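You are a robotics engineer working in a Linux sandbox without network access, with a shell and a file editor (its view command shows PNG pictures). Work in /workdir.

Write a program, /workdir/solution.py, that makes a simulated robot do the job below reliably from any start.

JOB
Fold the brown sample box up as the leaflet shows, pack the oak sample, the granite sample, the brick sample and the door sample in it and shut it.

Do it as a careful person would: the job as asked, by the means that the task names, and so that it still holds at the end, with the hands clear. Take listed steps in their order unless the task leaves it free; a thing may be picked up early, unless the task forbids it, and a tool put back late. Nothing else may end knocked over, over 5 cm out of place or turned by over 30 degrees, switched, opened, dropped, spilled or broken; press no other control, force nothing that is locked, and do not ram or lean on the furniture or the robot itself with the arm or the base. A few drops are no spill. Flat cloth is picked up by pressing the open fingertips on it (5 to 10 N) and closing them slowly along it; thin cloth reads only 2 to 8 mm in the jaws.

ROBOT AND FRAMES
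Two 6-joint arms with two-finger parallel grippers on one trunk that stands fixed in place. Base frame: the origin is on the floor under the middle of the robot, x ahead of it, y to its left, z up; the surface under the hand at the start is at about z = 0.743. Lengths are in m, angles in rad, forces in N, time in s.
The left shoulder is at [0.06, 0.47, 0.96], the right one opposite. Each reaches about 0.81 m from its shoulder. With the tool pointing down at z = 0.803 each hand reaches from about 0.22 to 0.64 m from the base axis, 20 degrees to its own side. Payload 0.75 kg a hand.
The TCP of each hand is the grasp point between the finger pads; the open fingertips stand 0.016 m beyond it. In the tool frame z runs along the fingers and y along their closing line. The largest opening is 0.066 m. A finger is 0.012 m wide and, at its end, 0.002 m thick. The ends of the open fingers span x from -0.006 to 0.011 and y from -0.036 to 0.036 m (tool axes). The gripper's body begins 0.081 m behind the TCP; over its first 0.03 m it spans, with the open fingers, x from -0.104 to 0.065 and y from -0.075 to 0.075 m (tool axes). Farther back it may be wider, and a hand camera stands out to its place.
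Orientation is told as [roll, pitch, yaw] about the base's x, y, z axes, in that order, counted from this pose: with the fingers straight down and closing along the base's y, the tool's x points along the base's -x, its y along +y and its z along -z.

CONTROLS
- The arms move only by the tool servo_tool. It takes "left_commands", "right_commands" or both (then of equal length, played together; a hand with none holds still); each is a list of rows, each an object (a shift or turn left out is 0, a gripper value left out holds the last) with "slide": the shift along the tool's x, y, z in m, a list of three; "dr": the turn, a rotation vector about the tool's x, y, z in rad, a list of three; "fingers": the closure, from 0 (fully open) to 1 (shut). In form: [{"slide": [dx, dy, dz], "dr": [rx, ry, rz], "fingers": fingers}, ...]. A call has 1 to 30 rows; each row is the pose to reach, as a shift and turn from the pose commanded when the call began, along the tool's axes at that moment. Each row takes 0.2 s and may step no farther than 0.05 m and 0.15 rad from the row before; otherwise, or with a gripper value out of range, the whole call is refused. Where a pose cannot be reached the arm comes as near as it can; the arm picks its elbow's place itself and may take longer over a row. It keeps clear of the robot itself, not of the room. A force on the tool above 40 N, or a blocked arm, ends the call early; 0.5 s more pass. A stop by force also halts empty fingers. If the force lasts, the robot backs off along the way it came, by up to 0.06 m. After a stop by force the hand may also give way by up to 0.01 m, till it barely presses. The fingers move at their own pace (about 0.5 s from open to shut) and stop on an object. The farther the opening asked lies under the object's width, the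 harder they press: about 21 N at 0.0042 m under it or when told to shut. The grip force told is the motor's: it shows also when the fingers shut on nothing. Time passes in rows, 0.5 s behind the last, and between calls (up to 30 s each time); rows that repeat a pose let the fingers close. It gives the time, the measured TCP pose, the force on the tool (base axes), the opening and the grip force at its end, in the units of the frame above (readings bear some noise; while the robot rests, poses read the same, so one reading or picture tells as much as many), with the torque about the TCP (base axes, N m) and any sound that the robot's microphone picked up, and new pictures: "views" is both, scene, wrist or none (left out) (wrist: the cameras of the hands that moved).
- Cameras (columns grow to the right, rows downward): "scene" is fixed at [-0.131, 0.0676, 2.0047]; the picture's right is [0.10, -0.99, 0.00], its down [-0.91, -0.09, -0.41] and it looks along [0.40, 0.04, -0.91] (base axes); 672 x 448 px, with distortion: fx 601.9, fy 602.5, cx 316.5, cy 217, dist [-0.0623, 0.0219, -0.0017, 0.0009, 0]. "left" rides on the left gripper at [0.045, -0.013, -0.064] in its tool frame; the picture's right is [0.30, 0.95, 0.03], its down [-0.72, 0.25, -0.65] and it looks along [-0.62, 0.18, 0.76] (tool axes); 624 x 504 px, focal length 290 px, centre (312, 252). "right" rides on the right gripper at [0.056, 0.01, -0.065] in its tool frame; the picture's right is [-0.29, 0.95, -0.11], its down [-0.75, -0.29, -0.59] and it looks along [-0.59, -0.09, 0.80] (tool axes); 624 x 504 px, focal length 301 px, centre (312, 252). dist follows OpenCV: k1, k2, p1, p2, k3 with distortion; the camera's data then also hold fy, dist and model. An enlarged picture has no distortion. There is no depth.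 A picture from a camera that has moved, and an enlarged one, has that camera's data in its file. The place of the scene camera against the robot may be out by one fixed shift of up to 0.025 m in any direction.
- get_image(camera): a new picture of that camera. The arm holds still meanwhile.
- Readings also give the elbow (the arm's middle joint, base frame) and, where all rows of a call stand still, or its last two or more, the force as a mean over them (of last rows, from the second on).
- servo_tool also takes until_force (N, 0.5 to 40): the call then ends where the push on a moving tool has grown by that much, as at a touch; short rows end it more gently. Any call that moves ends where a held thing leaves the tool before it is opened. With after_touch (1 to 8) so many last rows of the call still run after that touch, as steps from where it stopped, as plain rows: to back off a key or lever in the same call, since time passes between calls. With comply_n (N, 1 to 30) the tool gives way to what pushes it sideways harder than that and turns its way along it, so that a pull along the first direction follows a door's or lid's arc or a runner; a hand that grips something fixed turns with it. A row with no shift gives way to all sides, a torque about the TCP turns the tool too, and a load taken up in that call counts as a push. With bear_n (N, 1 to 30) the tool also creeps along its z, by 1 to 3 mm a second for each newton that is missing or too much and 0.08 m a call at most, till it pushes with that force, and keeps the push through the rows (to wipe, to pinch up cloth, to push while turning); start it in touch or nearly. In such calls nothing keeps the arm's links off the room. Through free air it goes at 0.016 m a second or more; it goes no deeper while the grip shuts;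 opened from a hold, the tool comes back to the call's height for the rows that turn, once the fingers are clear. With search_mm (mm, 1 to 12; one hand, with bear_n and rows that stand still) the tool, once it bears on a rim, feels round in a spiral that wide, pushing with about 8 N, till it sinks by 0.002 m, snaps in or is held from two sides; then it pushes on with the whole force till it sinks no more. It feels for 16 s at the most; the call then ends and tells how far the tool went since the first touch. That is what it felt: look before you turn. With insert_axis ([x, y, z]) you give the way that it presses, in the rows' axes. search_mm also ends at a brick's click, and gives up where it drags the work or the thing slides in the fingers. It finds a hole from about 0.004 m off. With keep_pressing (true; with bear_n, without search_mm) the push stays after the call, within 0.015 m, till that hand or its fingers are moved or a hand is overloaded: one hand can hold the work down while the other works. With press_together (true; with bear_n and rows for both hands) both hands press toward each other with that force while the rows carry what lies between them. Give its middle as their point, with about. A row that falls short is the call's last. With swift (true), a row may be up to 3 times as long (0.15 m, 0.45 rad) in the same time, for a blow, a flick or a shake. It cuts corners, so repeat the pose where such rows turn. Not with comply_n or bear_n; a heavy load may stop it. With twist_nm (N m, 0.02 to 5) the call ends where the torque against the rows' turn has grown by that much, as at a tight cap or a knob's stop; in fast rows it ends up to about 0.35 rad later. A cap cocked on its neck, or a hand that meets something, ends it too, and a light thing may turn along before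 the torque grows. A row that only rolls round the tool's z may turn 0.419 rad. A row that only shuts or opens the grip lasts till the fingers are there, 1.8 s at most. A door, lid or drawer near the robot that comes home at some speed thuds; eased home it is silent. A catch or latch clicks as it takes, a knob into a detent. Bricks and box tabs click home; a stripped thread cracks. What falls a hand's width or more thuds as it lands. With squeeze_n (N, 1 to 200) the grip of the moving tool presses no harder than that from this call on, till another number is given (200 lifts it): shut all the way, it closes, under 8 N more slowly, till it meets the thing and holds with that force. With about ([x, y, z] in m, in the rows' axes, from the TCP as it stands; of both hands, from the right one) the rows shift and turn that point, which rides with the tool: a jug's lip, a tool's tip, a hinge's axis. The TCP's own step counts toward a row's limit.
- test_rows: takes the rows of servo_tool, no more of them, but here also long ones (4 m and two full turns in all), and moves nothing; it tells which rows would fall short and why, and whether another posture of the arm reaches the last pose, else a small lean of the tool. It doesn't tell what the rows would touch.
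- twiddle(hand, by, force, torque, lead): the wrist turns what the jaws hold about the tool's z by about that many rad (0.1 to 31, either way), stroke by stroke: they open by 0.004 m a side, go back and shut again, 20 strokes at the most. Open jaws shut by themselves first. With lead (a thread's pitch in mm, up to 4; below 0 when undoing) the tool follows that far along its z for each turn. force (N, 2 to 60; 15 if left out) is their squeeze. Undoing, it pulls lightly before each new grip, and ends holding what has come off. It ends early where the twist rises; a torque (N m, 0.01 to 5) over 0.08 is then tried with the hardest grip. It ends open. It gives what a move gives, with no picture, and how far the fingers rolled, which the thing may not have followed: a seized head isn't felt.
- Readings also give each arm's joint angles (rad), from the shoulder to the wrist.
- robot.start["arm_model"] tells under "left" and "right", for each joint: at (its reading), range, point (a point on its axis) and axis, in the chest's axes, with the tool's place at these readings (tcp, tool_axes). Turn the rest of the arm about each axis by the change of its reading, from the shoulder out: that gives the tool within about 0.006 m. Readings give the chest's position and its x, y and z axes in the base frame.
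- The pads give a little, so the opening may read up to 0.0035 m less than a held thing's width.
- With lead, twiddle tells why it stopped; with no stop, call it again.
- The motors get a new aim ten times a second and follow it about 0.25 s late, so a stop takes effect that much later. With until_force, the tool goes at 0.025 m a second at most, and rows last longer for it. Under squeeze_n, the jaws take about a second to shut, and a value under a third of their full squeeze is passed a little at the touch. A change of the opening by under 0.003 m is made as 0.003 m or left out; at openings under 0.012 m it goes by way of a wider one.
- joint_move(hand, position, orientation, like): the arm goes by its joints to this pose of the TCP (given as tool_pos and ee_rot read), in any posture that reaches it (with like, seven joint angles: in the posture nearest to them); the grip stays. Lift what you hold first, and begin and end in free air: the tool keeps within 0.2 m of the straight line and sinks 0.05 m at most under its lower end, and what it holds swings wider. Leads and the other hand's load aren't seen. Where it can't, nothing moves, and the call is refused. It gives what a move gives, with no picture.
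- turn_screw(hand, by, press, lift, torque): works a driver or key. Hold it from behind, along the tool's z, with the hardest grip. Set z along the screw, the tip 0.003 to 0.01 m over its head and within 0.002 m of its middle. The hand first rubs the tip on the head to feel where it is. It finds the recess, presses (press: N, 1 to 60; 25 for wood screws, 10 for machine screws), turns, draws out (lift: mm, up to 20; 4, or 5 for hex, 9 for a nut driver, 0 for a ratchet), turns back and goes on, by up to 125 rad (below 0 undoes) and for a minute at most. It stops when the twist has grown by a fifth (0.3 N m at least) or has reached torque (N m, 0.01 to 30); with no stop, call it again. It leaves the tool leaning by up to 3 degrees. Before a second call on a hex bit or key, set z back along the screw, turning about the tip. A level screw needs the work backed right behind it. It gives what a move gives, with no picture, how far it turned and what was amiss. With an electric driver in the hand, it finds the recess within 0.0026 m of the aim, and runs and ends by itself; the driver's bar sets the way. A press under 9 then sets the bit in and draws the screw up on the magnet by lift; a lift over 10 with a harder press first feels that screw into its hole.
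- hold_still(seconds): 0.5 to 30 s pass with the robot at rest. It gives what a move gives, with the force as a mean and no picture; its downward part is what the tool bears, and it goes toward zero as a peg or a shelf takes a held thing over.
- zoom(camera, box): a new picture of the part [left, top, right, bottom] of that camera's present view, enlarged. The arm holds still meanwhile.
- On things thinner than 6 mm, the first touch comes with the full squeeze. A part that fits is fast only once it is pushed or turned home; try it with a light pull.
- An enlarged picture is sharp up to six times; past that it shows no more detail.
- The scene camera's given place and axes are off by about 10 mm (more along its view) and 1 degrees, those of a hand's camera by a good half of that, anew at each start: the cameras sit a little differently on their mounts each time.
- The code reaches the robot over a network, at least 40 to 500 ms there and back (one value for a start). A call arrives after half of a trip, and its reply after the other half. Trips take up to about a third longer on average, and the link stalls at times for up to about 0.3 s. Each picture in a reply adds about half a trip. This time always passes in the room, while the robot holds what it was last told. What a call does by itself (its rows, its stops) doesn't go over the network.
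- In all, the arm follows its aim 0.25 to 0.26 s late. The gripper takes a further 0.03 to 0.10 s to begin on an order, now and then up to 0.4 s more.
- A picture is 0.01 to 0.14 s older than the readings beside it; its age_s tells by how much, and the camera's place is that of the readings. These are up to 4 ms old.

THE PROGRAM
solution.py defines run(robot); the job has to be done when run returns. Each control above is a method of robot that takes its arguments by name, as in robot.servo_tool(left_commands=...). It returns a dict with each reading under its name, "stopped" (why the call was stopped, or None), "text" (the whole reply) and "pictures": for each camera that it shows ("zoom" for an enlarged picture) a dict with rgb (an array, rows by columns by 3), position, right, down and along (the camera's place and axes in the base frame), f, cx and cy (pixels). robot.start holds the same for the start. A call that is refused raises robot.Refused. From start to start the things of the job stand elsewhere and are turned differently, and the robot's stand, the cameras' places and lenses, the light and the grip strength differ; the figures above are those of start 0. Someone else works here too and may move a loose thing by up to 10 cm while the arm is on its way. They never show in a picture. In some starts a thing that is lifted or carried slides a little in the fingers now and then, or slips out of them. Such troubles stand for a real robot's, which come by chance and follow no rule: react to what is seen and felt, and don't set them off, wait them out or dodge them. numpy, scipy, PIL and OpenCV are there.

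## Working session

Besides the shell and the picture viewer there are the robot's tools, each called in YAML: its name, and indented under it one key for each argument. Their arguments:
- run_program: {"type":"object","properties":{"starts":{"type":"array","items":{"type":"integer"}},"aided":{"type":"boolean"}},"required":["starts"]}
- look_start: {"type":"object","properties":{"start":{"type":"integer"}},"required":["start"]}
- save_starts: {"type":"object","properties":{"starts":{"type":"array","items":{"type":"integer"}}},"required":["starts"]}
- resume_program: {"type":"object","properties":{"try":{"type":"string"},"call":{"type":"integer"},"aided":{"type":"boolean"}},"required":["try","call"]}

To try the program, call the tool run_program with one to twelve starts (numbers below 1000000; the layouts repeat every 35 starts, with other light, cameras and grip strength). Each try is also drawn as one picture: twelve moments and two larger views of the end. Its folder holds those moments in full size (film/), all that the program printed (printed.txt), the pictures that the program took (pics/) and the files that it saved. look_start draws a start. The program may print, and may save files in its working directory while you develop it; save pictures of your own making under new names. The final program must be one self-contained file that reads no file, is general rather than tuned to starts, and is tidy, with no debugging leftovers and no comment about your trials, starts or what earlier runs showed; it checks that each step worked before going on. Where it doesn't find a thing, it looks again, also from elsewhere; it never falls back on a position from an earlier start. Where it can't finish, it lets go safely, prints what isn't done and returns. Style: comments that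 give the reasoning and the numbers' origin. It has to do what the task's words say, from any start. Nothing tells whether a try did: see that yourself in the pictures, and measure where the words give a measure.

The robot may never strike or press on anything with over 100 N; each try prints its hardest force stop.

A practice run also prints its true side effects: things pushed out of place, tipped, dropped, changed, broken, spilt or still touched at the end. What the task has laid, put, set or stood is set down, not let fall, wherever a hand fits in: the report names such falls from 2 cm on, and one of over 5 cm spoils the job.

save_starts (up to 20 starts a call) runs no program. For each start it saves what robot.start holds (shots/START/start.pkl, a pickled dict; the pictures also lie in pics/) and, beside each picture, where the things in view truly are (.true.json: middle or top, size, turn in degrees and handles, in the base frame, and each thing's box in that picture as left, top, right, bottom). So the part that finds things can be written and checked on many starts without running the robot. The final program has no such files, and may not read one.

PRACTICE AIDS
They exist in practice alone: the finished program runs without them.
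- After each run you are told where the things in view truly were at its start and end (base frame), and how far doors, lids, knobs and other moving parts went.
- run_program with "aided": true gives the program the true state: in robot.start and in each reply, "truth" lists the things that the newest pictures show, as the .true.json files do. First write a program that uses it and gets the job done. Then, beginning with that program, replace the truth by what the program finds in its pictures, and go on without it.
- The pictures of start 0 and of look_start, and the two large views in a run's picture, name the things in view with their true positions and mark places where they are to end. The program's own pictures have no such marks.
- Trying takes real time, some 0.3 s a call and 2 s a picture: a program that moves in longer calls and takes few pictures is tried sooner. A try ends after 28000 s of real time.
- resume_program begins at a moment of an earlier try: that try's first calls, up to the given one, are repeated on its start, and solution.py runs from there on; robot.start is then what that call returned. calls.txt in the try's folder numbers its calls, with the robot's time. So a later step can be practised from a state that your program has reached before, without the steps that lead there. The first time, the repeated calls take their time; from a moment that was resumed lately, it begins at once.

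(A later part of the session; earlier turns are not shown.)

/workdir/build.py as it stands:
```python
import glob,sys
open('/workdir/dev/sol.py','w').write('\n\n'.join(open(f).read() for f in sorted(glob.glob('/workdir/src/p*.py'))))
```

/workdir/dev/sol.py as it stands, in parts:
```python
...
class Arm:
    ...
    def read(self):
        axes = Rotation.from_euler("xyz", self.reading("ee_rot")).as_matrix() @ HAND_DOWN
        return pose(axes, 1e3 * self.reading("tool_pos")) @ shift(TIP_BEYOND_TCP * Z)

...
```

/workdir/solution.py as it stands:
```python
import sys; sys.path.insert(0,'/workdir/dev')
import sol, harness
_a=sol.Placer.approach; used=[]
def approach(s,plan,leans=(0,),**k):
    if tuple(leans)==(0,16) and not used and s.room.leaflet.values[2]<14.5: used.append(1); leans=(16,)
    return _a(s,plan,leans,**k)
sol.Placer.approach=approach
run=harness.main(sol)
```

```bash
cd /workdir; python3 build.py; cp dev/sol.py solution.py; wc solution.py; python3 -c "import ast;ast.parse(open('solution.py').read())"; grep -n "open(\|truth\|import " solution.py
```

```text
  2083  13768 109691 solution.py
11:import re
12:from collections import namedtuple
13:from contextlib import suppress
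14:from functools import partial
15:from itertools import product, repeat
16:from types import SimpleNamespace
18:import cv2
19:import numpy as np
20:from numpy.linalg import inv, norm
21:from scipy import ndimage
22:from scipy.optimize import least_squares
23:from scipy.spatial.distance import cdist
24:from scipy.spatial.transform import Rotation
```

```bash
cd /workdir; cat src/pc_job.py
```

```text
# ---------------------------------------------------------------------------------------------------------- the job

WORKPLACE = np.array([400, 200])  # The middle of where the left hand folds best.


class Job(Folder, Packer):
    """The steps of the job.  Each looks at what it has done, and may be begun anew after a setback."""

    def clear_workplace(self):
        self.clear(lambda points: norm(points[..., :2] - WORKPLACE, axis=-1), 120, 175)

    def fold_flap(self, name, enough, aim, farthest):
        self.focus, top = PANELS[name].crease[:3, 3] * (0.75, 0.85, 1) - 28 * X, aim / KEEPS
        for _ in range(8):
            if self.box[name] >= enough:
                return
            if self.box[name] < 15:
                self.pry_up(name)
            else:
                self.bend(name, top)
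                top = min(top + 4, farthest)
            self.look()
        raise Setback(f"the {name} does not stay folded")

    def fold_ear(self, name, enough, aim):
        self.focus, top = PANELS[name].crease[:3, 3] * (0.5, 0.9, 0) + 25 * Z, aim / KEEPS
        for _ in range(4):
            if self.box[name] >= enough:
                return
            self.turn_ear(name, top)
            top += 5
            self.look()
        raise Setback(f"the {name} does not stay folded")

    def raise_front(self):
        self.focus = (0, -80, 30)
        if self.box["front wall"] < 30:
            self.tip_forward()
            self.look()
        if self.box["front wall"] < 30:
            raise Setback("the front wall has not come up")

    def lock_front(self):
        self.focus = (0, -80, 30)
        if not self.front_locked:
            self.roll_front()
            self.look()
        if not self.front_locked:
            raise Setback("the inner wall's tabs have not clicked home")

    def crease_back(self):
        self.focus = (0, 80, 40)
        if self.box["bottom"] < 20:
            self.swing_tray(94, 38)
            self.look()
        if self.box["bottom"] < 20:
            raise Setback("the back wall has not been creased")

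    def set_tray_down(self):
        self.focus = (0, 80, 40)
        if self.box["bottom"] > 10:
            self.swing_tray(0)
            self.look()
        if self.box["back wall"] < 15:
            raise Setback("the tray does not stand on the table")

    def place_tray(self):
        self.slots = slots_for(([sample.values[3] for sample in self.room.samples] + [Sample.USUAL[0]] * 4)[:4])
        self.bring_tray()

    def pack(self, count):
        """Go on till this many samples are in the tray, always with the one nearest to the left arm."""
        for _ in range(12):
            if len(self.packed) >= count:
                return
            if len(self.packed) + len(self.room.samples) < SAMPLES:
                self.find_samples()
            if not self.room.samples:
                raise Setback("a sample was not found")
            self.room.samples.sort(key=lambda sample: norm(sample.values[:2] - SHOULDER["left"][:2]))
            self.room.samples += filter(None, [self.handle(self.room.samples.pop(0))])
        raise Setback("a sample could not be brought to the tray")

    def is_shut(self):
        """A lid that is home dips 2 degrees below the walls."""
        views = self.look()
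        if self.box["back wall"] + self.box["lid"] > 150:
            self.box = self.box.folded({"back wall": 89, "lid": 91 - lid_rise(views, self.box)})
        return self.box["back wall"] + self.box["lid"] >= 180

    def shut(self):
        self.focus = 40 * Z
        if not self.is_shut():
            self.close_lid()
            if not self.is_shut():
                raise Setback("the lid does not stay shut")

    def let_go(self):
        """Free both hands.  A sample that is still held is laid back where it was taken."""
        carried, self.carried = self.carried, None
        if carried and carried[0].opening() > 12:
            with suppress(Setback):
                self.carry(*carried)
        for arm in (self.right, self.left, self.right):  # Either hand may be in the other's way at first.
            if arm.aim()[2, 3] < TABLE_ABOUT + 200:
                with suppress(Setback):
                    arm.let_go(min(arm.opening() + 30, WIDEST), 45)

    def withdraw(self):
        self.park(self.right)
        self.park(self.left)

    def attempt(self, name, step):
        """Do a step.  After a setback, let go, look how things stand and begin it anew.  A fit to a picture that
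        shows nothing of use ends in a ValueError, which counts as a setback too."""
        for tries in range(6):
            try:
                if tries:
                    self.let_go()
                if tries and step != self.survey:
                    self.park(self.right)
                    self.look()
                return step()
            except (Setback, ValueError, self.robot.Refused) as setback:
                reason = setback
                print(f"Setback while trying to {name}: {reason}.")
        raise GiveUp(reason)

    def steps(self):
        """The steps in the leaflet's order.  The angles are those at which a crease is folded enough for the next
        step, at which it is meant to rest and, for flaps, to which it can be bent at most."""
        sides = ("far", "near")
        yield "find the box", self.survey
        yield "find the samples", self.clear_workplace
        for name in (f"{side} side" for side in sides):
            yield f"fold the {name}", partial(self.fold_flap, name, 84.5, 88, 152)
        for name in (f"{side} front ear" for side in sides):
            yield f"fold the {name}", partial(self.fold_ear, name, 77, 85)
        yield "raise the front wall", self.raise_front
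        yield "lock the inner wall", self.lock_front
        for name in (f"{side} back ear" for side in sides):
            yield f"fold the {name}", partial(self.fold_ear, name, 81, 89)
        yield "fold the back wall", self.crease_back
        for name in (f"{side} wing" for side in sides):
            yield f"fold the {name}", partial(self.fold_flap, name, 90, 95, 174)
        yield "fold the tuck", partial(self.fold_flap, "tuck", 58, 65, 115)
        yield "set the tray down", self.set_tray_down
        yield "put the tray within reach", self.place_tray
        for count in range(1, SAMPLES + 1):
            yield f"pack sample {count} of {SAMPLES}", partial(self.pack, count)
        yield "shut the lid", self.shut
        yield "take the hands away", self.withdraw


def run(robot):
    job = Job(robot)
    to_do = dict(job.steps())
    try:
        for name, step in job.steps():
            job.attempt(name, step)
            del to_do[name]
        print("The box is folded, packed and shut.")
    except GiveUp as reason:
        with suppress(robot.Refused):
            job.let_go()
        print(f"Gave up, because {reason}.  Not done: {', '.join(to_do)}.")
```

run_program:
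  starts: [20,21,22,23,24,25,26,27,28,29,30,31]

```text
start 20: the program ran to its end; ended at 2990 s after 1043 calls; force stops 0; side effects: none; picture: runs/080_start20/film.png
truly, at the start (base frame, m): brown sample box middle [0.416, 0.276, 0.748], turned -6.0 degrees; oak sample middle [0.59, -0.184, 0.758], turned 87.0 degrees; brown sample box inside top [0.416, 0.277, 0.75], turned -6.0 degrees; granite sample middle [0.553, 0.031, 0.757], turned -20.0 degrees; brick sample middle [0.358, -0.066, 0.757], turned -27.0 degrees; door sample middle [0.411, 0.03, 0.756], turned -19.0 degrees; brown sample box left side middle [0.292, 0.288, 0.748], turned to 0.0 degrees (shut 90.0, open 0.0); brown sample box left front ear middle [0.282, 0.181, 0.748], turned to -0.0 degrees (shut 90.0, open 0.0); brown sample box front wall middle [0.405, 0.167, 0.748], turned to -0.0 degrees (shut 90.0, open 0.0); brown sample box wall top middle [0.402, 0.136, 0.748], turned to -0.0 degrees (shut 90.0, open 0.0); brown sample box inner wall middle [0.399, 0.106, 0.748], turned to -0.0 degrees (shut 90.0, open 0.0); brown sample box left back ear middle [0.303, 0.395, 0.748], turned to 0.0 degrees (shut 90.0, open 0.0); brown sample box back wall middle [0.427, 0.384, 0.748], turned to -0.0 degrees (shut 90.0, open 0.0); brown sample box right side middle [0.54, 0.263, 0.748], turned to 0.0 degrees (shut 90.0, open 0.0); brown sample box right front ear middle [0.529, 0.156, 0.748], turned to -0.0 degrees (shut 90.0, open 0.0); brown sample box right back ear middle [0.55, 0.37, 0.748], turned to 0.0 degrees (shut 90.0, open 0.0)
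truly, at the end (base frame, m): brown sample box middle [0.415, 0.284, 0.748], turned 14.0 degrees; brown sample box left back ear middle [0.33, 0.343, 0.776], turned to 89.5 degrees (shut 90.0, open 0.0); brown sample box back wall middle [0.394, 0.364, 0.776], turned to 87.9 degrees (shut 90.0, open 0.0); brown sample box lid middle [0.413, 0.29, 0.8], turned to 94.6 degrees (shut 90.0, open 0.0); brown sample box left lid wing middle [0.326, 0.266, 0.779], turned to 95.0 degrees (shut 90.0, open 0.0); brown sample box left side middle [0.321, 0.26, 0.776], turned to 89.7 degrees (shut 90.0, open 0.0); brown sample box right lid wing middle [0.501, 0.31, 0.779], turned to 93.9 degrees (shut 90.0, open 0.0); brown sample box wall top middle [0.434, 0.207, 0.804], turned to 81.8 degrees (shut 90.0, open 0.0); brown sample box right side middle [0.508, 0.307, 0.776], turned to 89.7 degrees (shut 90.0, open 0.0); brown sample box lid flap middle [0.432, 0.216, 0.774], turned to 85.2 degrees (shut 90.0, open 0.0); brown sample box inner wall middle [0.433, 0.211, 0.777], turned to 97.4 degrees (shut 90.0, open 0.0); brown sample box front wall middle [0.435, 0.204, 0.776], turned to 89.5 degrees (shut 90.0, open 0.0); air scrubber switch middle [0.443, -0.36, 0.619], turned to -0.0 degrees (shut 0.0, open 50.0)
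truly, parts that move: brown sample box left side turns from 90 (shut) to 0 (open) degrees: 0 at the start, 0 to 144.7 on the way, 89.7 at the end; brown sample box left front ear turns from 90 (shut) to 0 (open) degrees: -0 at the start, -19.5 to 139.1 on the way, 89.6 at the end; brown sample box front wall turns from 90 (shut) to 0 (open) degrees: -0 at the start, -0.3 to 90.4 on the way, 89.5 at the end; brown sample box wall top turns from 90 (shut) to 0 (open) degrees: -0 at the start, -0 to 97.3 on the way, 81.8 at the end; brown sample box inner wall turns from 90 (shut) to 0 (open) degrees: -0 at the start, -0 to 109.3 on the way, 97.4 at the end; brown sample box left back ear turns from 90 (shut) to 0 (open) degrees: 0 at the start, -19.7 to 148.2 on the way, 89.5 at the end; brown sample box back wall turns from 90 (shut) to 0 (open) degrees: -0 at the start, -2.4 to 90 on the way, 87.9 at the end; brown sample box right side turns from 90 (shut) to 0 (open) degrees: 0 at the start, 0 to 143.8 on the way, 89.7 at the end
Setback while trying to pack sample 2 of 4: stopped in row 6 (right hand): the held thing left the tool; the commanded pose is now the measured one.
Setback while trying to pack sample 4 of 4: stopped in row 7 (right hand): the held thing left the tool; the commanded pose is now the measured one.
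The box is folded, packed and shut.

start 21: the program ran to its end; ended at 2712 s after 948 calls; force stops 1, the hardest at 40 N; side effects: none; picture: runs/080_start21/film.png
truly, at the start (base frame, m): brown sample box middle [0.421, 0.359, 0.746], turned -2.0 degrees; oak sample middle [0.368, 0.069, 0.756], turned 169.0 degrees; brown sample box inside top [0.422, 0.361, 0.747], turned -2.0 degrees; granite sample middle [0.291, -0.106, 0.755], turned 174.0 degrees; brick sample middle [0.302, -0.016, 0.753], turned -87.0 degrees; door sample middle [0.479, 0.055, 0.754], turned -128.0 degrees; brown sample box back wall middle [0.425, 0.469, 0.746], turned to -0.0 degrees (shut 90.0, open 0.0); brown sample box left side middle [0.297, 0.363, 0.746], turned to 0.0 degrees (shut 90.0, open 0.0); brown sample box left back ear middle [0.3, 0.47, 0.746], turned to 0.0 degrees (shut 90.0, open 0.0); brown sample box inner wall middle [0.417, 0.189, 0.746], turned to -0.0 degrees (shut 90.0, open 0.0); brown sample box front wall middle [0.418, 0.25, 0.746], turned to -0.0 degrees (shut 90.0, open 0.0); brown sample box right side middle [0.546, 0.356, 0.746], turned to 0.0 degrees (shut 90.0, open 0.0); brown sample box right back ear middle [0.548, 0.464, 0.746], turned to 0.0 degrees (shut 90.0, open 0.0); brown sample box lid middle [0.427, 0.573, 0.746], turned to 0.0 degrees (shut 90.0, open 0.0); brown sample box left front ear middle [0.295, 0.255, 0.746], turned to -0.0 degrees (shut 90.0, open 0.0); brown sample box wall top middle [0.418, 0.219, 0.746], turned to -0.0 degrees (shut 90.0, open 0.0)
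truly, at the end (base frame, m): brown sample box left back ear middle [0.32, 0.338, 0.773], turned to 89.5 degrees (shut 90.0, open 0.0); brown sample box back wall middle [0.384, 0.36, 0.773], turned to 88.0 degrees (shut 90.0, open 0.0); brown sample box lid middle [0.404, 0.287, 0.797], turned to 94.4 degrees (shut 90.0, open 0.0); brown sample box left lid wing middle [0.317, 0.261, 0.776], turned to 92.9 degrees (shut 90.0, open 0.0); brown sample box left side middle [0.313, 0.255, 0.773], turned to 89.7 degrees (shut 90.0, open 0.0); brown sample box right lid wing middle [0.49, 0.308, 0.776], turned to 98.5 degrees (shut 90.0, open 0.0); brown sample box wall top middle [0.427, 0.205, 0.801], turned to 82.6 degrees (shut 90.0, open 0.0); brown sample box right side middle [0.499, 0.306, 0.773], turned to 89.7 degrees (shut 90.0, open 0.0); brown sample box lid flap middle [0.425, 0.213, 0.771], turned to 85.4 degrees (shut 90.0, open 0.0); brown sample box inner wall middle [0.426, 0.209, 0.774], turned to 96.6 degrees (shut 90.0, open 0.0); brown sample box front wall middle [0.428, 0.202, 0.773], turned to 89.5 degrees (shut 90.0, open 0.0); air scrubber switch middle [0.457, -0.34, 0.616], turned to -0.0 degrees (shut 0.0, open 50.0)
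truly, parts that move: brown sample box back wall turns from 90 (shut) to 0 (open) degrees: -0 at the start, -2 to 90.6 on the way, 88 at the end; brown sample box left side turns from 90 (shut) to 0 (open) degrees: 0 at the start, 0 to 145.2 on the way, 89.7 at the end; brown sample box left back ear turns from 90 (shut) to 0 (open) degrees: 0 at the start, -21.1 to 149 on the way, 89.5 at the end; brown sample box inner wall turns from 90 (shut) to 0 (open) degrees: -0 at the start, -0 to 107.6 on the way, 96.6 at the end; brown sample box front wall turns from 90 (shut) to 0 (open) degrees: -0 at the start, -0.4 to 90.5 on the way, 89.5 at the end; brown sample box right side turns from 90 (shut) to 0 (open) degrees: 0 at the start, 0 to 146.9 on the way, 89.7 at the end; brown sample box right back ear turns from 90 (shut) to 0 (open) degrees: 0 at the start, -25.8 to 148.6 on the way, 89.5 at the end; brown sample box lid turns from 90 (shut) to 0 (open) degrees: 0 at the start, -1.6 to 94.4 on the way, 94.4 at the end
Setback while trying to raise the front wall: stopped in row 4 (left hand): the force on the tool passed its limit at 40 N (the readings are from after the stop); the commanded pose is now the measured one.
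The box is folded, packed and shut.

start 22: the program ran to its end; ended at 2679 s after 1028 calls; force stops 0; side effects: none; picture: runs/080_start22/film.png
truly, at the start (base frame, m): brown sample box middle [0.405, 0.115, 0.74], turned 23.0 degrees; oak sample middle [0.465, -0.279, 0.75], turned 104.0 degrees; brown sample box inside top [0.404, 0.116, 0.741], turned 23.0 degrees; granite sample middle [0.339, -0.173, 0.748], turned 152.0 degrees; brick sample middle [0.571, -0.098, 0.748], turned 36.0 degrees; door sample middle [0.454, -0.139, 0.747], turned -112.0 degrees; brown sample box left side middle [0.29, 0.066, 0.74], turned to 0.0 degrees (shut 90.0, open 0.0); brown sample box left back ear middle [0.249, 0.165, 0.74], turned to 0.0 degrees (shut 90.0, open 0.0); brown sample box back wall middle [0.362, 0.215, 0.74], turned to -0.0 degrees (shut 90.0, open 0.0); brown sample box left front ear middle [0.332, -0.033, 0.74], turned to -0.0 degrees (shut 90.0, open 0.0); brown sample box front wall middle [0.447, 0.014, 0.74], turned to -0.0 degrees (shut 90.0, open 0.0); brown sample box left lid wing middle [0.216, 0.27, 0.74], turned to 0.0 degrees (shut 90.0, open 0.0); brown sample box lid middle [0.322, 0.311, 0.74], turned to 0.0 degrees (shut 90.0, open 0.0); brown sample box wall top middle [0.459, -0.015, 0.74], turned to -0.0 degrees (shut 90.0, open 0.0); brown sample box right side middle [0.519, 0.163, 0.74], turned to 0.0 degrees (shut 90.0, open 0.0); brown sample box right back ear middle [0.477, 0.262, 0.74], turned to 0.0 degrees (shut 90.0, open 0.0)
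truly, at the end (base frame, m): brown sample box middle [0.396, 0.279, 0.74], turned 23.0 degrees; brown sample box left back ear middle [0.303, 0.325, 0.767], turned to 89.5 degrees (shut 90.0, open 0.0); brown sample box back wall middle [0.364, 0.355, 0.767], turned to 88.0 degrees (shut 90.0, open 0.0); brown sample box lid middle [0.393, 0.285, 0.791], turned to 94.4 degrees (shut 90.0, open 0.0); brown sample box left lid wing middle [0.312, 0.248, 0.77], turned to 95.2 degrees (shut 90.0, open 0.0); brown sample box left side middle [0.307, 0.241, 0.767], turned to 89.7 degrees (shut 90.0, open 0.0); brown sample box right lid wing middle [0.477, 0.318, 0.77], turned to 96.5 degrees (shut 90.0, open 0.0); brown sample box right side middle [0.485, 0.317, 0.767], turned to 89.7 degrees (shut 90.0, open 0.0); brown sample box wall top middle [0.427, 0.207, 0.795], turned to 83.5 degrees (shut 90.0, open 0.0); brown sample box lid flap middle [0.424, 0.215, 0.765], turned to 85.5 degrees (shut 90.0, open 0.0); brown sample box inner wall middle [0.425, 0.21, 0.768], turned to 95.7 degrees (shut 90.0, open 0.0); brown sample box front wall middle [0.428, 0.204, 0.767], turned to 89.5 degrees (shut 90.0, open 0.0); air scrubber switch middle [0.405, -0.46, 0.61], turned to -0.0 degrees (shut 0.0, open 50.0)
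truly, parts that move: brown sample box left side turns from 90 (shut) to 0 (open) degrees: 0 at the start, 0 to 144.8 on the way, 89.7 at the end; brown sample box left back ear turns from 90 (shut) to 0 (open) degrees: 0 at the start, -19.8 to 148.9 on the way, 89.5 at the end; brown sample box back wall turns from 90 (shut) to 0 (open) degrees: -0 at the start, -2 to 90.7 on the way, 88 at the end; brown sample box left front ear turns from 90 (shut) to 0 (open) degrees: -0 at the start, -19.5 to 140.5 on the way, 89.6 at the end; brown sample box front wall turns from 90 (shut) to 0 (open) degrees: -0 at the start, -0.4 to 90.6 on the way, 89.5 at the end; brown sample box left lid wing turns from 90 (shut) to 0 (open) degrees: 0 at the start, 0 to 160.5 on the way, 95.2 at the end; brown sample box lid turns from 90 (shut) to 0 (open) degrees: 0 at the start, -1.7 to 94.4 on the way, 94.4 at the end; brown sample box wall top turns from 90 (shut) to 0 (open) degrees: -0 at the start, -0 to 97.5 on the way, 83.5 at the end
The box is folded, packed and shut.

start 23: the program ran to its end; ended at 2520 s after 915 calls; force stops 0; side effects: none; picture: runs/080_start23/film.png
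truly, at the start (base frame, m): brown sample box middle [0.365, 0.257, 0.742], turned -4.0 degrees; oak sample middle [0.632, 0.121, 0.751], turned 130.0 degrees; brown sample box inside top [0.365, 0.259, 0.743], turned -4.0 degrees; granite sample middle [0.482, -0.074, 0.75], turned -89.0 degrees; brick sample middle [0.515, 0.035, 0.75], turned -38.0 degrees; door sample middle [0.367, -0.043, 0.75], turned 127.0 degrees; brown sample box right side middle [0.489, 0.248, 0.742], turned to 0.0 degrees (shut 90.0, open 0.0); brown sample box right front ear middle [0.482, 0.141, 0.742], turned to -0.0 degrees (shut 90.0, open 0.0); brown sample box front wall middle [0.358, 0.148, 0.742], turned to -0.0 degrees (shut 90.0, open 0.0); brown sample box right back ear middle [0.496, 0.356, 0.742], turned to 0.0 degrees (shut 90.0, open 0.0); brown sample box back wall middle [0.373, 0.366, 0.742], turned to -0.0 degrees (shut 90.0, open 0.0); brown sample box wall top middle [0.356, 0.117, 0.742], turned to -0.0 degrees (shut 90.0, open 0.0); brown sample box inner wall middle [0.354, 0.087, 0.742], turned to -0.0 degrees (shut 90.0, open 0.0); brown sample box left side middle [0.241, 0.265, 0.742], turned to 0.0 degrees (shut 90.0, open 0.0); brown sample box left front ear middle [0.234, 0.158, 0.742], turned to -0.0 degrees (shut 90.0, open 0.0); brown sample box left back ear middle [0.249, 0.373, 0.742], turned to 0.0 degrees (shut 90.0, open 0.0)
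truly, at the end (base frame, m): brown sample box left back ear middle [0.308, 0.343, 0.77], turned to 89.6 degrees (shut 90.0, open 0.0); brown sample box back wall middle [0.371, 0.366, 0.77], turned to 87.9 degrees (shut 90.0, open 0.0); brown sample box lid middle [0.393, 0.294, 0.794], turned to 94.6 degrees (shut 90.0, open 0.0); brown sample box left lid wing middle [0.308, 0.265, 0.772], turned to 95.2 degrees (shut 90.0, open 0.0); brown sample box left side middle [0.303, 0.259, 0.77], turned to 89.7 degrees (shut 90.0, open 0.0); brown sample box right lid wing middle [0.48, 0.318, 0.772], turned to 95.8 degrees (shut 90.0, open 0.0); brown sample box right side middle [0.488, 0.316, 0.77], turned to 89.7 degrees (shut 90.0, open 0.0); brown sample box wall top middle [0.418, 0.212, 0.797], turned to 84.0 degrees (shut 90.0, open 0.0); brown sample box lid flap middle [0.416, 0.22, 0.767], turned to 85.2 degrees (shut 90.0, open 0.0); brown sample box inner wall middle [0.417, 0.216, 0.771], turned to 95.2 degrees (shut 90.0, open 0.0); brown sample box front wall middle [0.419, 0.209, 0.77], turned to 89.5 degrees (shut 90.0, open 0.0); leaflet middle [0.688, 0.442, 0.873], turned -82.0 degrees
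truly, parts that move: brown sample box right side turns from 90 (shut) to 0 (open) degrees: 0 at the start, 0 to 146.4 on the way, 89.7 at the end; brown sample box right front ear turns from 90 (shut) to 0 (open) degrees: -0 at the start, -24 to 141.1 on the way, 89.6 at the end; brown sample box front wall turns from 90 (shut) to 0 (open) degrees: -0 at the start, -0 to 90.6 on the way, 89.5 at the end; brown sample box right back ear turns from 90 (shut) to 0 (open) degrees: 0 at the start, -24.3 to 148.3 on the way, 89.5 at the end; brown sample box back wall turns from 90 (shut) to 0 (open) degrees: -0 at the start, -2 to 90.6 on the way, 87.9 at the end; brown sample box wall top turns from 90 (shut) to 0 (open) degrees: -0 at the start, -0 to 97.5 on the way, 84 at the end; brown sample box inner wall turns from 90 (shut) to 0 (open) degrees: -0 at the start, -0 to 108.2 on the way, 95.2 at the end; brown sample box left side turns from 90 (shut) to 0 (open) degrees: 0 at the start, 0 to 145.2 on the way, 89.7 at the end
The box is folded, packed and shut.

start 24: the program ran to its end; ended at 2818 s after 999 calls; force stops 0; side effects: none; picture: runs/080_start24/film.png
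truly, at the start (base frame, m): brown sample box middle [0.377, 0.133, 0.751], turned -7.0 degrees; oak sample middle [0.544, -0.052, 0.76], turned 163.0 degrees; brown sample box inside top [0.377, 0.135, 0.752], turned -7.0 degrees; granite sample middle [0.476, -0.174, 0.759], turned -23.0 degrees; brick sample middle [0.278, -0.173, 0.759], turned -95.0 degrees; door sample middle [0.397, -0.122, 0.758], turned -98.0 degrees; brown sample box left side middle [0.254, 0.148, 0.751], turned to 0.0 degrees (shut 90.0, open 0.0); brown sample box front wall middle [0.363, 0.024, 0.751], turned to -0.0 degrees (shut 90.0, open 0.0); brown sample box left front ear middle [0.241, 0.041, 0.751], turned to -0.0 degrees (shut 90.0, open 0.0); brown sample box wall top middle [0.36, -0.006, 0.751], turned to -0.0 degrees (shut 90.0, open 0.0); brown sample box back wall middle [0.39, 0.241, 0.751], turned to -0.0 degrees (shut 90.0, open 0.0); brown sample box inner wall middle [0.356, -0.036, 0.751], turned to -0.0 degrees (shut 90.0, open 0.0); brown sample box left back ear middle [0.267, 0.255, 0.751], turned to 0.0 degrees (shut 90.0, open 0.0); brown sample box right side middle [0.5, 0.118, 0.751], turned to 0.0 degrees (shut 90.0, open 0.0); brown sample box right front ear middle [0.487, 0.011, 0.751], turned to -0.0 degrees (shut 90.0, open 0.0); brown sample box right back ear middle [0.513, 0.224, 0.751], turned to 0.0 degrees (shut 90.0, open 0.0)
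truly, at the end (base frame, m): brown sample box middle [0.413, 0.282, 0.751], turned 14.0 degrees; brown sample box left back ear middle [0.328, 0.341, 0.778], turned to 89.5 degrees (shut 90.0, open 0.0); brown sample box back wall middle [0.392, 0.362, 0.778], turned to 87.8 degrees (shut 90.0, open 0.0); brown sample box lid middle [0.411, 0.289, 0.803], turned to 94.3 degrees (shut 90.0, open 0.0); brown sample box left lid wing middle [0.323, 0.263, 0.782], turned to 91.7 degrees (shut 90.0, open 0.0); brown sample box left side middle [0.319, 0.258, 0.778], turned to 89.7 degrees (shut 90.0, open 0.0); brown sample box wall top middle [0.432, 0.206, 0.806], turned to 82.2 degrees (shut 90.0, open 0.0); brown sample box right side middle [0.506, 0.306, 0.778], turned to 89.7 degrees (shut 90.0, open 0.0); brown sample box left front ear middle [0.367, 0.189, 0.778], turned to 89.6 degrees (shut 90.0, open 0.0); brown sample box lid flap middle [0.43, 0.214, 0.777], turned to 85.5 degrees (shut 90.0, open 0.0); brown sample box inner wall middle [0.431, 0.21, 0.78], turned to 97.0 degrees (shut 90.0, open 0.0); brown sample box front wall middle [0.433, 0.203, 0.778], turned to 89.5 degrees (shut 90.0, open 0.0); air scrubber switch middle [0.434, -0.413, 0.622], turned to -0.0 degrees (shut 0.0, open 50.0)
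truly, parts that move: brown sample box left side turns from 90 (shut) to 0 (open) degrees: 0 at the start, 0 to 143.8 on the way, 89.7 at the end; brown sample box front wall turns from 90 (shut) to 0 (open) degrees: -0 at the start, -0 to 90.6 on the way, 89.5 at the end; brown sample box left front ear turns from 90 (shut) to 0 (open) degrees: -0 at the start, -17 to 140.9 on the way, 89.6 at the end; brown sample box wall top turns from 90 (shut) to 0 (open) degrees: -0 at the start, -0 to 97.9 on the way, 82.2 at the end; brown sample box back wall turns from 90 (shut) to 0 (open) degrees: -0 at the start, -2.2 to 90.6 on the way, 87.8 at the end; brown sample box inner wall turns from 90 (shut) to 0 (open) degrees: -0 at the start, -0 to 108.4 on the way, 97 at the end; brown sample box left back ear turns from 90 (shut) to 0 (open) degrees: 0 at the start, -17.2 to 148.6 on the way, 89.5 at the end; brown sample box right side turns from 90 (shut) to 0 (open) degrees: 0 at the start, 0 to 145.2 on the way, 89.7 at the end
The box is folded, packed and shut.

start 25: the program ran to its end; ended at 3198 s after 1109 calls; force stops 0; side effects: none; picture: runs/080_start25/film.png
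truly, at the start (base frame, m): brown sample box middle [0.35, 0.141, 0.749], turned 6.0 degrees; oak sample middle [0.516, -0.226, 0.759], turned 62.0 degrees; brown sample box inside top [0.35, 0.143, 0.75], turned 6.0 degrees; granite sample middle [0.405, -0.29, 0.758], turned -122.0 degrees; brick sample middle [0.568, -0.102, 0.757], turned -88.0 degrees; door sample middle [0.459, -0.12, 0.756], turned -152.0 degrees; brown sample box left front ear middle [0.237, 0.022, 0.749], turned to -0.0 degrees (shut 90.0, open 0.0); brown sample box front wall middle [0.361, 0.032, 0.749], turned to -0.0 degrees (shut 90.0, open 0.0); brown sample box left side middle [0.226, 0.129, 0.749], turned to 0.0 degrees (shut 90.0, open 0.0); brown sample box wall top middle [0.364, 0.002, 0.749], turned to -0.0 degrees (shut 90.0, open 0.0); brown sample box inner wall middle [0.367, -0.029, 0.749], turned to -0.0 degrees (shut 90.0, open 0.0); brown sample box left back ear middle [0.216, 0.236, 0.749], turned to 0.0 degrees (shut 90.0, open 0.0); brown sample box back wall middle [0.339, 0.25, 0.749], turned to -0.0 degrees (shut 90.0, open 0.0); brown sample box right front ear middle [0.484, 0.046, 0.749], turned to -0.0 degrees (shut 90.0, open 0.0); brown sample box right side middle [0.473, 0.154, 0.749], turned to 0.0 degrees (shut 90.0, open 0.0); brown sample box right back ear middle [0.463, 0.261, 0.749], turned to 0.0 degrees (shut 90.0, open 0.0)
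truly, at the end (base frame, m): brown sample box inside top [0.378, 0.239, 0.75], turned 14.0 degrees; brown sample box back wall middle [0.359, 0.318, 0.777], turned to 87.9 degrees (shut 90.0, open 0.0); brown sample box lid middle [0.377, 0.244, 0.801], turned to 94.4 degrees (shut 90.0, open 0.0); brown sample box left side middle [0.285, 0.214, 0.777], turned to 89.7 degrees (shut 90.0, open 0.0); brown sample box right side middle [0.473, 0.261, 0.777], turned to 89.7 degrees (shut 90.0, open 0.0); brown sample box wall top middle [0.398, 0.161, 0.805], turned to 82.2 degrees (shut 90.0, open 0.0); brown sample box lid flap middle [0.396, 0.17, 0.775], turned to 85.4 degrees (shut 90.0, open 0.0); brown sample box inner wall middle [0.397, 0.165, 0.778], turned to 97.0 degrees (shut 90.0, open 0.0); brown sample box front wall middle [0.399, 0.158, 0.777], turned to 89.5 degrees (shut 90.0, open 0.0); leaflet middle [0.619, 0.289, 0.88], turned -74.0 degrees
truly, parts that move: brown sample box left front ear turns from 90 (shut) to 0 (open) degrees: -0 at the start, -19.4 to 139.6 on the way, 89.6 at the end; brown sample box front wall turns from 90 (shut) to 0 (open) degrees: -0 at the start, -0.3 to 90.6 on the way, 89.5 at the end; brown sample box left side turns from 90 (shut) to 0 (open) degrees: 0 at the start, 0 to 144.7 on the way, 89.7 at the end; brown sample box wall top turns from 90 (shut) to 0 (open) degrees: -0 at the start, -0 to 97.8 on the way, 82.2 at the end; brown sample box inner wall turns from 90 (shut) to 0 (open) degrees: -0 at the start, -0 to 108.6 on the way, 97 at the end; brown sample box left back ear turns from 90 (shut) to 0 (open) degrees: 0 at the start, -19.6 to 148.3 on the way, 89.5 at the end; brown sample box back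 wall turns from 90 (shut) to 0 (open) degrees: -0 at the start, -2.9 to 88.6 on the way, 87.9 at the end; brown sample box right front ear turns from 90 (shut) to 0 (open) degrees: -0 at the start, -20.7 to 140.8 on the way, 89.6 at the end
Setback while trying to pack sample 2 of 4: a sample is no longer where it was.
The box is folded, packed and shut.

start 26: the program ran to its end; ended at 2732 s after 1028 calls; force stops 0; side effects: none; picture: runs/080_start26/film.png
truly, at the start (base frame, m): brown sample box middle [0.431, 0.13, 0.743], turned 6.0 degrees; oak sample middle [0.528, -0.278, 0.753], turned 148.0 degrees; brown sample box inside top [0.431, 0.131, 0.744], turned 6.0 degrees; granite sample middle [0.404, -0.221, 0.751], turned 103.0 degrees; brick sample middle [0.525, -0.149, 0.752], turned -50.0 degrees; door sample middle [0.343, -0.139, 0.75], turned 32.0 degrees; brown sample box left side middle [0.308, 0.116, 0.743], turned to 0.0 degrees (shut 90.0, open 0.0); brown sample box inner wall middle [0.45, -0.04, 0.743], turned to -0.0 degrees (shut 90.0, open 0.0); brown sample box left front ear middle [0.32, 0.009, 0.743], turned to -0.0 degrees (shut 90.0, open 0.0); brown sample box wall top middle [0.447, -0.01, 0.743], turned to -0.0 degrees (shut 90.0, open 0.0); brown sample box left back ear middle [0.296, 0.223, 0.743], turned to 0.0 degrees (shut 90.0, open 0.0); brown sample box front wall middle [0.443, 0.021, 0.743], turned to -0.0 degrees (shut 90.0, open 0.0); brown sample box back wall middle [0.419, 0.238, 0.743], turned to -0.0 degrees (shut 90.0, open 0.0); brown sample box left lid wing middle [0.294, 0.332, 0.743], turned to 0.0 degrees (shut 90.0, open 0.0); brown sample box right front ear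 middle [0.566, 0.037, 0.743], turned to -0.0 degrees (shut 90.0, open 0.0); brown sample box right side middle [0.554, 0.144, 0.743], turned to 0.0 degrees (shut 90.0, open 0.0)
truly, at the end (base frame, m): brown sample box middle [0.413, 0.285, 0.743], turned 16.0 degrees; brown sample box left back ear middle [0.327, 0.342, 0.77], turned to 89.5 degrees (shut 90.0, open 0.0); brown sample box back wall middle [0.391, 0.364, 0.77], turned to 88.0 degrees (shut 90.0, open 0.0); brown sample box lid middle [0.412, 0.292, 0.794], turned to 94.5 degrees (shut 90.0, open 0.0); brown sample box left lid wing middle [0.326, 0.264, 0.773], turned to 95.0 degrees (shut 90.0, open 0.0); brown sample box left side middle [0.321, 0.258, 0.77], turned to 89.7 degrees (shut 90.0, open 0.0); brown sample box wall top middle [0.435, 0.209, 0.798], turned to 82.2 degrees (shut 90.0, open 0.0); brown sample box right side middle [0.506, 0.312, 0.77], turned to 89.7 degrees (shut 90.0, open 0.0); brown sample box left front ear middle [0.371, 0.191, 0.77], turned to 89.6 degrees (shut 90.0, open 0.0); brown sample box lid flap middle [0.433, 0.217, 0.768], turned to 85.4 degrees (shut 90.0, open 0.0); brown sample box inner wall middle [0.434, 0.213, 0.772], turned to 97.0 degrees (shut 90.0, open 0.0); brown sample box front wall middle [0.436, 0.206, 0.77], turned to 89.5 degrees (shut 90.0, open 0.0); air scrubber switch middle [0.463, -0.498, 0.614], turned to -0.0 degrees (shut 0.0, open 50.0)
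truly, parts that move: brown sample box left side turns from 90 (shut) to 0 (open) degrees: 0 at the start, 0 to 144.6 on the way, 89.7 at the end; brown sample box inner wall turns from 90 (shut) to 0 (open) degrees: -0 at the start, -0 to 108.7 on the way, 97 at the end; brown sample box left front ear turns from 90 (shut) to 0 (open) degrees: -0 at the start, -19 to 141.3 on the way, 89.6 at the end; brown sample box wall top turns from 90 (shut) to 0 (open) degrees: -0 at the start, -0 to 97.4 on the way, 82.2 at the end; brown sample box left back ear turns from 90 (shut) to 0 (open) degrees: 0 at the start, -19.2 to 149.1 on the way, 89.5 at the end; brown sample box front wall turns from 90 (shut) to 0 (open) degrees: -0 at the start, -0.1 to 90.7 on the way, 89.5 at the end; brown sample box back wall turns from 90 (shut) to 0 (open) degrees: -0 at the start, -2 to 90.7 on the way, 88 at the end; brown sample box left lid wing turns from 90 (shut) to 0 (open) degrees: 0 at the start, 0 to 159.8 on the way, 95 at the end
Setback while trying to pack sample 4 of 4: the fingers have not got hold of a sample.
The box is folded, packed and shut.

start 27: the program ran to its end; ended at 2450 s after 1021 calls; force stops 0; side effects: none; picture: runs/080_start27/film.png
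truly, at the start (base frame, m): brown sample box middle [0.373, 0.164, 0.733], turned 32.0 degrees; oak sample middle [0.368, -0.169, 0.743], turned -42.0 degrees; brown sample box inside top [0.372, 0.165, 0.734], turned 32.0 degrees; granite sample middle [0.54, -0.174, 0.741], turned -141.0 degrees; brick sample middle [0.28, -0.088, 0.741], turned -79.0 degrees; door sample middle [0.51, -0.03, 0.74], turned 177.0 degrees; brown sample box left side middle [0.267, 0.098, 0.733], turned to 0.0 degrees (shut 90.0, open 0.0); brown sample box left front ear middle [0.325, 0.007, 0.733], turned to -0.0 degrees (shut 90.0, open 0.0); brown sample box front wall middle [0.431, 0.071, 0.733], turned to -0.0 degrees (shut 90.0, open 0.0); brown sample box back wall middle [0.315, 0.256, 0.733], turned to -0.0 degrees (shut 90.0, open 0.0); brown sample box left back ear middle [0.211, 0.189, 0.733], turned to 0.0 degrees (shut 90.0, open 0.0); brown sample box wall top middle [0.447, 0.045, 0.733], turned to -0.0 degrees (shut 90.0, open 0.0); brown sample box inner wall middle [0.463, 0.019, 0.733], turned to -0.0 degrees (shut 90.0, open 0.0); brown sample box right side middle [0.478, 0.23, 0.733], turned to 0.0 degrees (shut 90.0, open 0.0); brown sample box right front ear middle [0.535, 0.138, 0.733], turned to -0.0 degrees (shut 90.0, open 0.0); brown sample box right back ear middle [0.421, 0.321, 0.733], turned to 0.0 degrees (shut 90.0, open 0.0)
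truly, at the end (base frame, m): brown sample box middle [0.379, 0.265, 0.733], turned 15.0 degrees; brown sample box left back ear middle [0.294, 0.324, 0.76], turned to 89.5 degrees (shut 90.0, open 0.0); brown sample box back wall middle [0.358, 0.345, 0.76], turned to 87.9 degrees (shut 90.0, open 0.0); brown sample box lid middle [0.377, 0.272, 0.784], turned to 94.5 degrees (shut 90.0, open 0.0); brown sample box left lid wing middle [0.29, 0.247, 0.763], turned to 93.9 degrees (shut 90.0, open 0.0); brown sample box left side middle [0.285, 0.241, 0.76], turned to 89.7 degrees (shut 90.0, open 0.0); brown sample box right side middle [0.472, 0.289, 0.76], turned to 89.7 degrees (shut 90.0, open 0.0); brown sample box wall top middle [0.399, 0.189, 0.788], turned to 82.1 degrees (shut 90.0, open 0.0); brown sample box lid flap middle [0.396, 0.197, 0.758], turned to 85.3 degrees (shut 90.0, open 0.0); brown sample box inner wall middle [0.398, 0.193, 0.761], turned to 97.1 degrees (shut 90.0, open 0.0); brown sample box front wall middle [0.399, 0.186, 0.76], turned to 89.5 degrees (shut 90.0, open 0.0); air scrubber switch middle [0.436, -0.414, 0.603], turned to -0.0 degrees (shut 0.0, open 50.0)
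truly, parts that move: brown sample box left side turns from 90 (shut) to 0 (open) degrees: 0 at the start, 0 to 145.1 on the way, 89.7 at the end; brown sample box left front ear turns from 90 (shut) to 0 (open) degrees: -0 at the start, -20.5 to 141.1 on the way, 89.6 at the end; brown sample box front wall turns from 90 (shut) to 0 (open) degrees: -0 at the start, -0.2 to 90.7 on the way, 89.5 at the end; brown sample box back wall turns from 90 (shut) to 0 (open) degrees: -0 at the start, -2.2 to 90.1 on the way, 87.9 at the end; brown sample box left back ear turns from 90 (shut) to 0 (open) degrees: 0 at the start, -20.7 to 149.4 on the way, 89.5 at the end; brown sample box wall top turns from 90 (shut) to 0 (open) degrees: -0 at the start, -0 to 97.4 on the way, 82.1 at the end; brown sample box inner wall turns from 90 (shut) to 0 (open) degrees: -0 at the start, -0 to 108.5 on the way, 97.1 at the end; brown sample box right side turns from 90 (shut) to 0 (open) degrees: 0 at the start, 0 to 145.1 on the way, 89.7 at the end
The box is folded, packed and shut.

start 28: the program ran to its end; ended at 2867 s after 972 calls; force stops 0; side effects: none; picture: runs/080_start28/film.png
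truly, at the start (base frame, m): brown sample box middle [0.34, 0.213, 0.749], turned 13.0 degrees; oak sample middle [0.411, -0.035, 0.759], turned 60.0 degrees; brown sample box inside top [0.34, 0.215, 0.75], turned 13.0 degrees; granite sample middle [0.569, 0.099, 0.757], turned 90.0 degrees; brick sample middle [0.605, -0.038, 0.757], turned -9.0 degrees; door sample middle [0.39, -0.158, 0.756], turned -95.0 degrees; brown sample box back wall middle [0.316, 0.32, 0.749], turned to -0.0 degrees (shut 90.0, open 0.0); brown sample box right side middle [0.461, 0.24, 0.749], turned to 0.0 degrees (shut 90.0, open 0.0); brown sample box front wall middle [0.364, 0.107, 0.749], turned to -0.0 degrees (shut 90.0, open 0.0); brown sample box right back ear middle [0.437, 0.345, 0.749], turned to 0.0 degrees (shut 90.0, open 0.0); brown sample box left side middle [0.219, 0.186, 0.749], turned to 0.0 degrees (shut 90.0, open 0.0); brown sample box wall top middle [0.371, 0.076, 0.749], turned to -0.0 degrees (shut 90.0, open 0.0); brown sample box right front ear middle [0.485, 0.135, 0.749], turned to -0.0 degrees (shut 90.0, open 0.0); brown sample box left back ear middle [0.195, 0.291, 0.749], turned to 0.0 degrees (shut 90.0, open 0.0); brown sample box inner wall middle [0.377, 0.047, 0.749], turned to -0.0 degrees (shut 90.0, open 0.0); brown sample box left front ear middle [0.243, 0.081, 0.749], turned to -0.0 degrees (shut 90.0, open 0.0)
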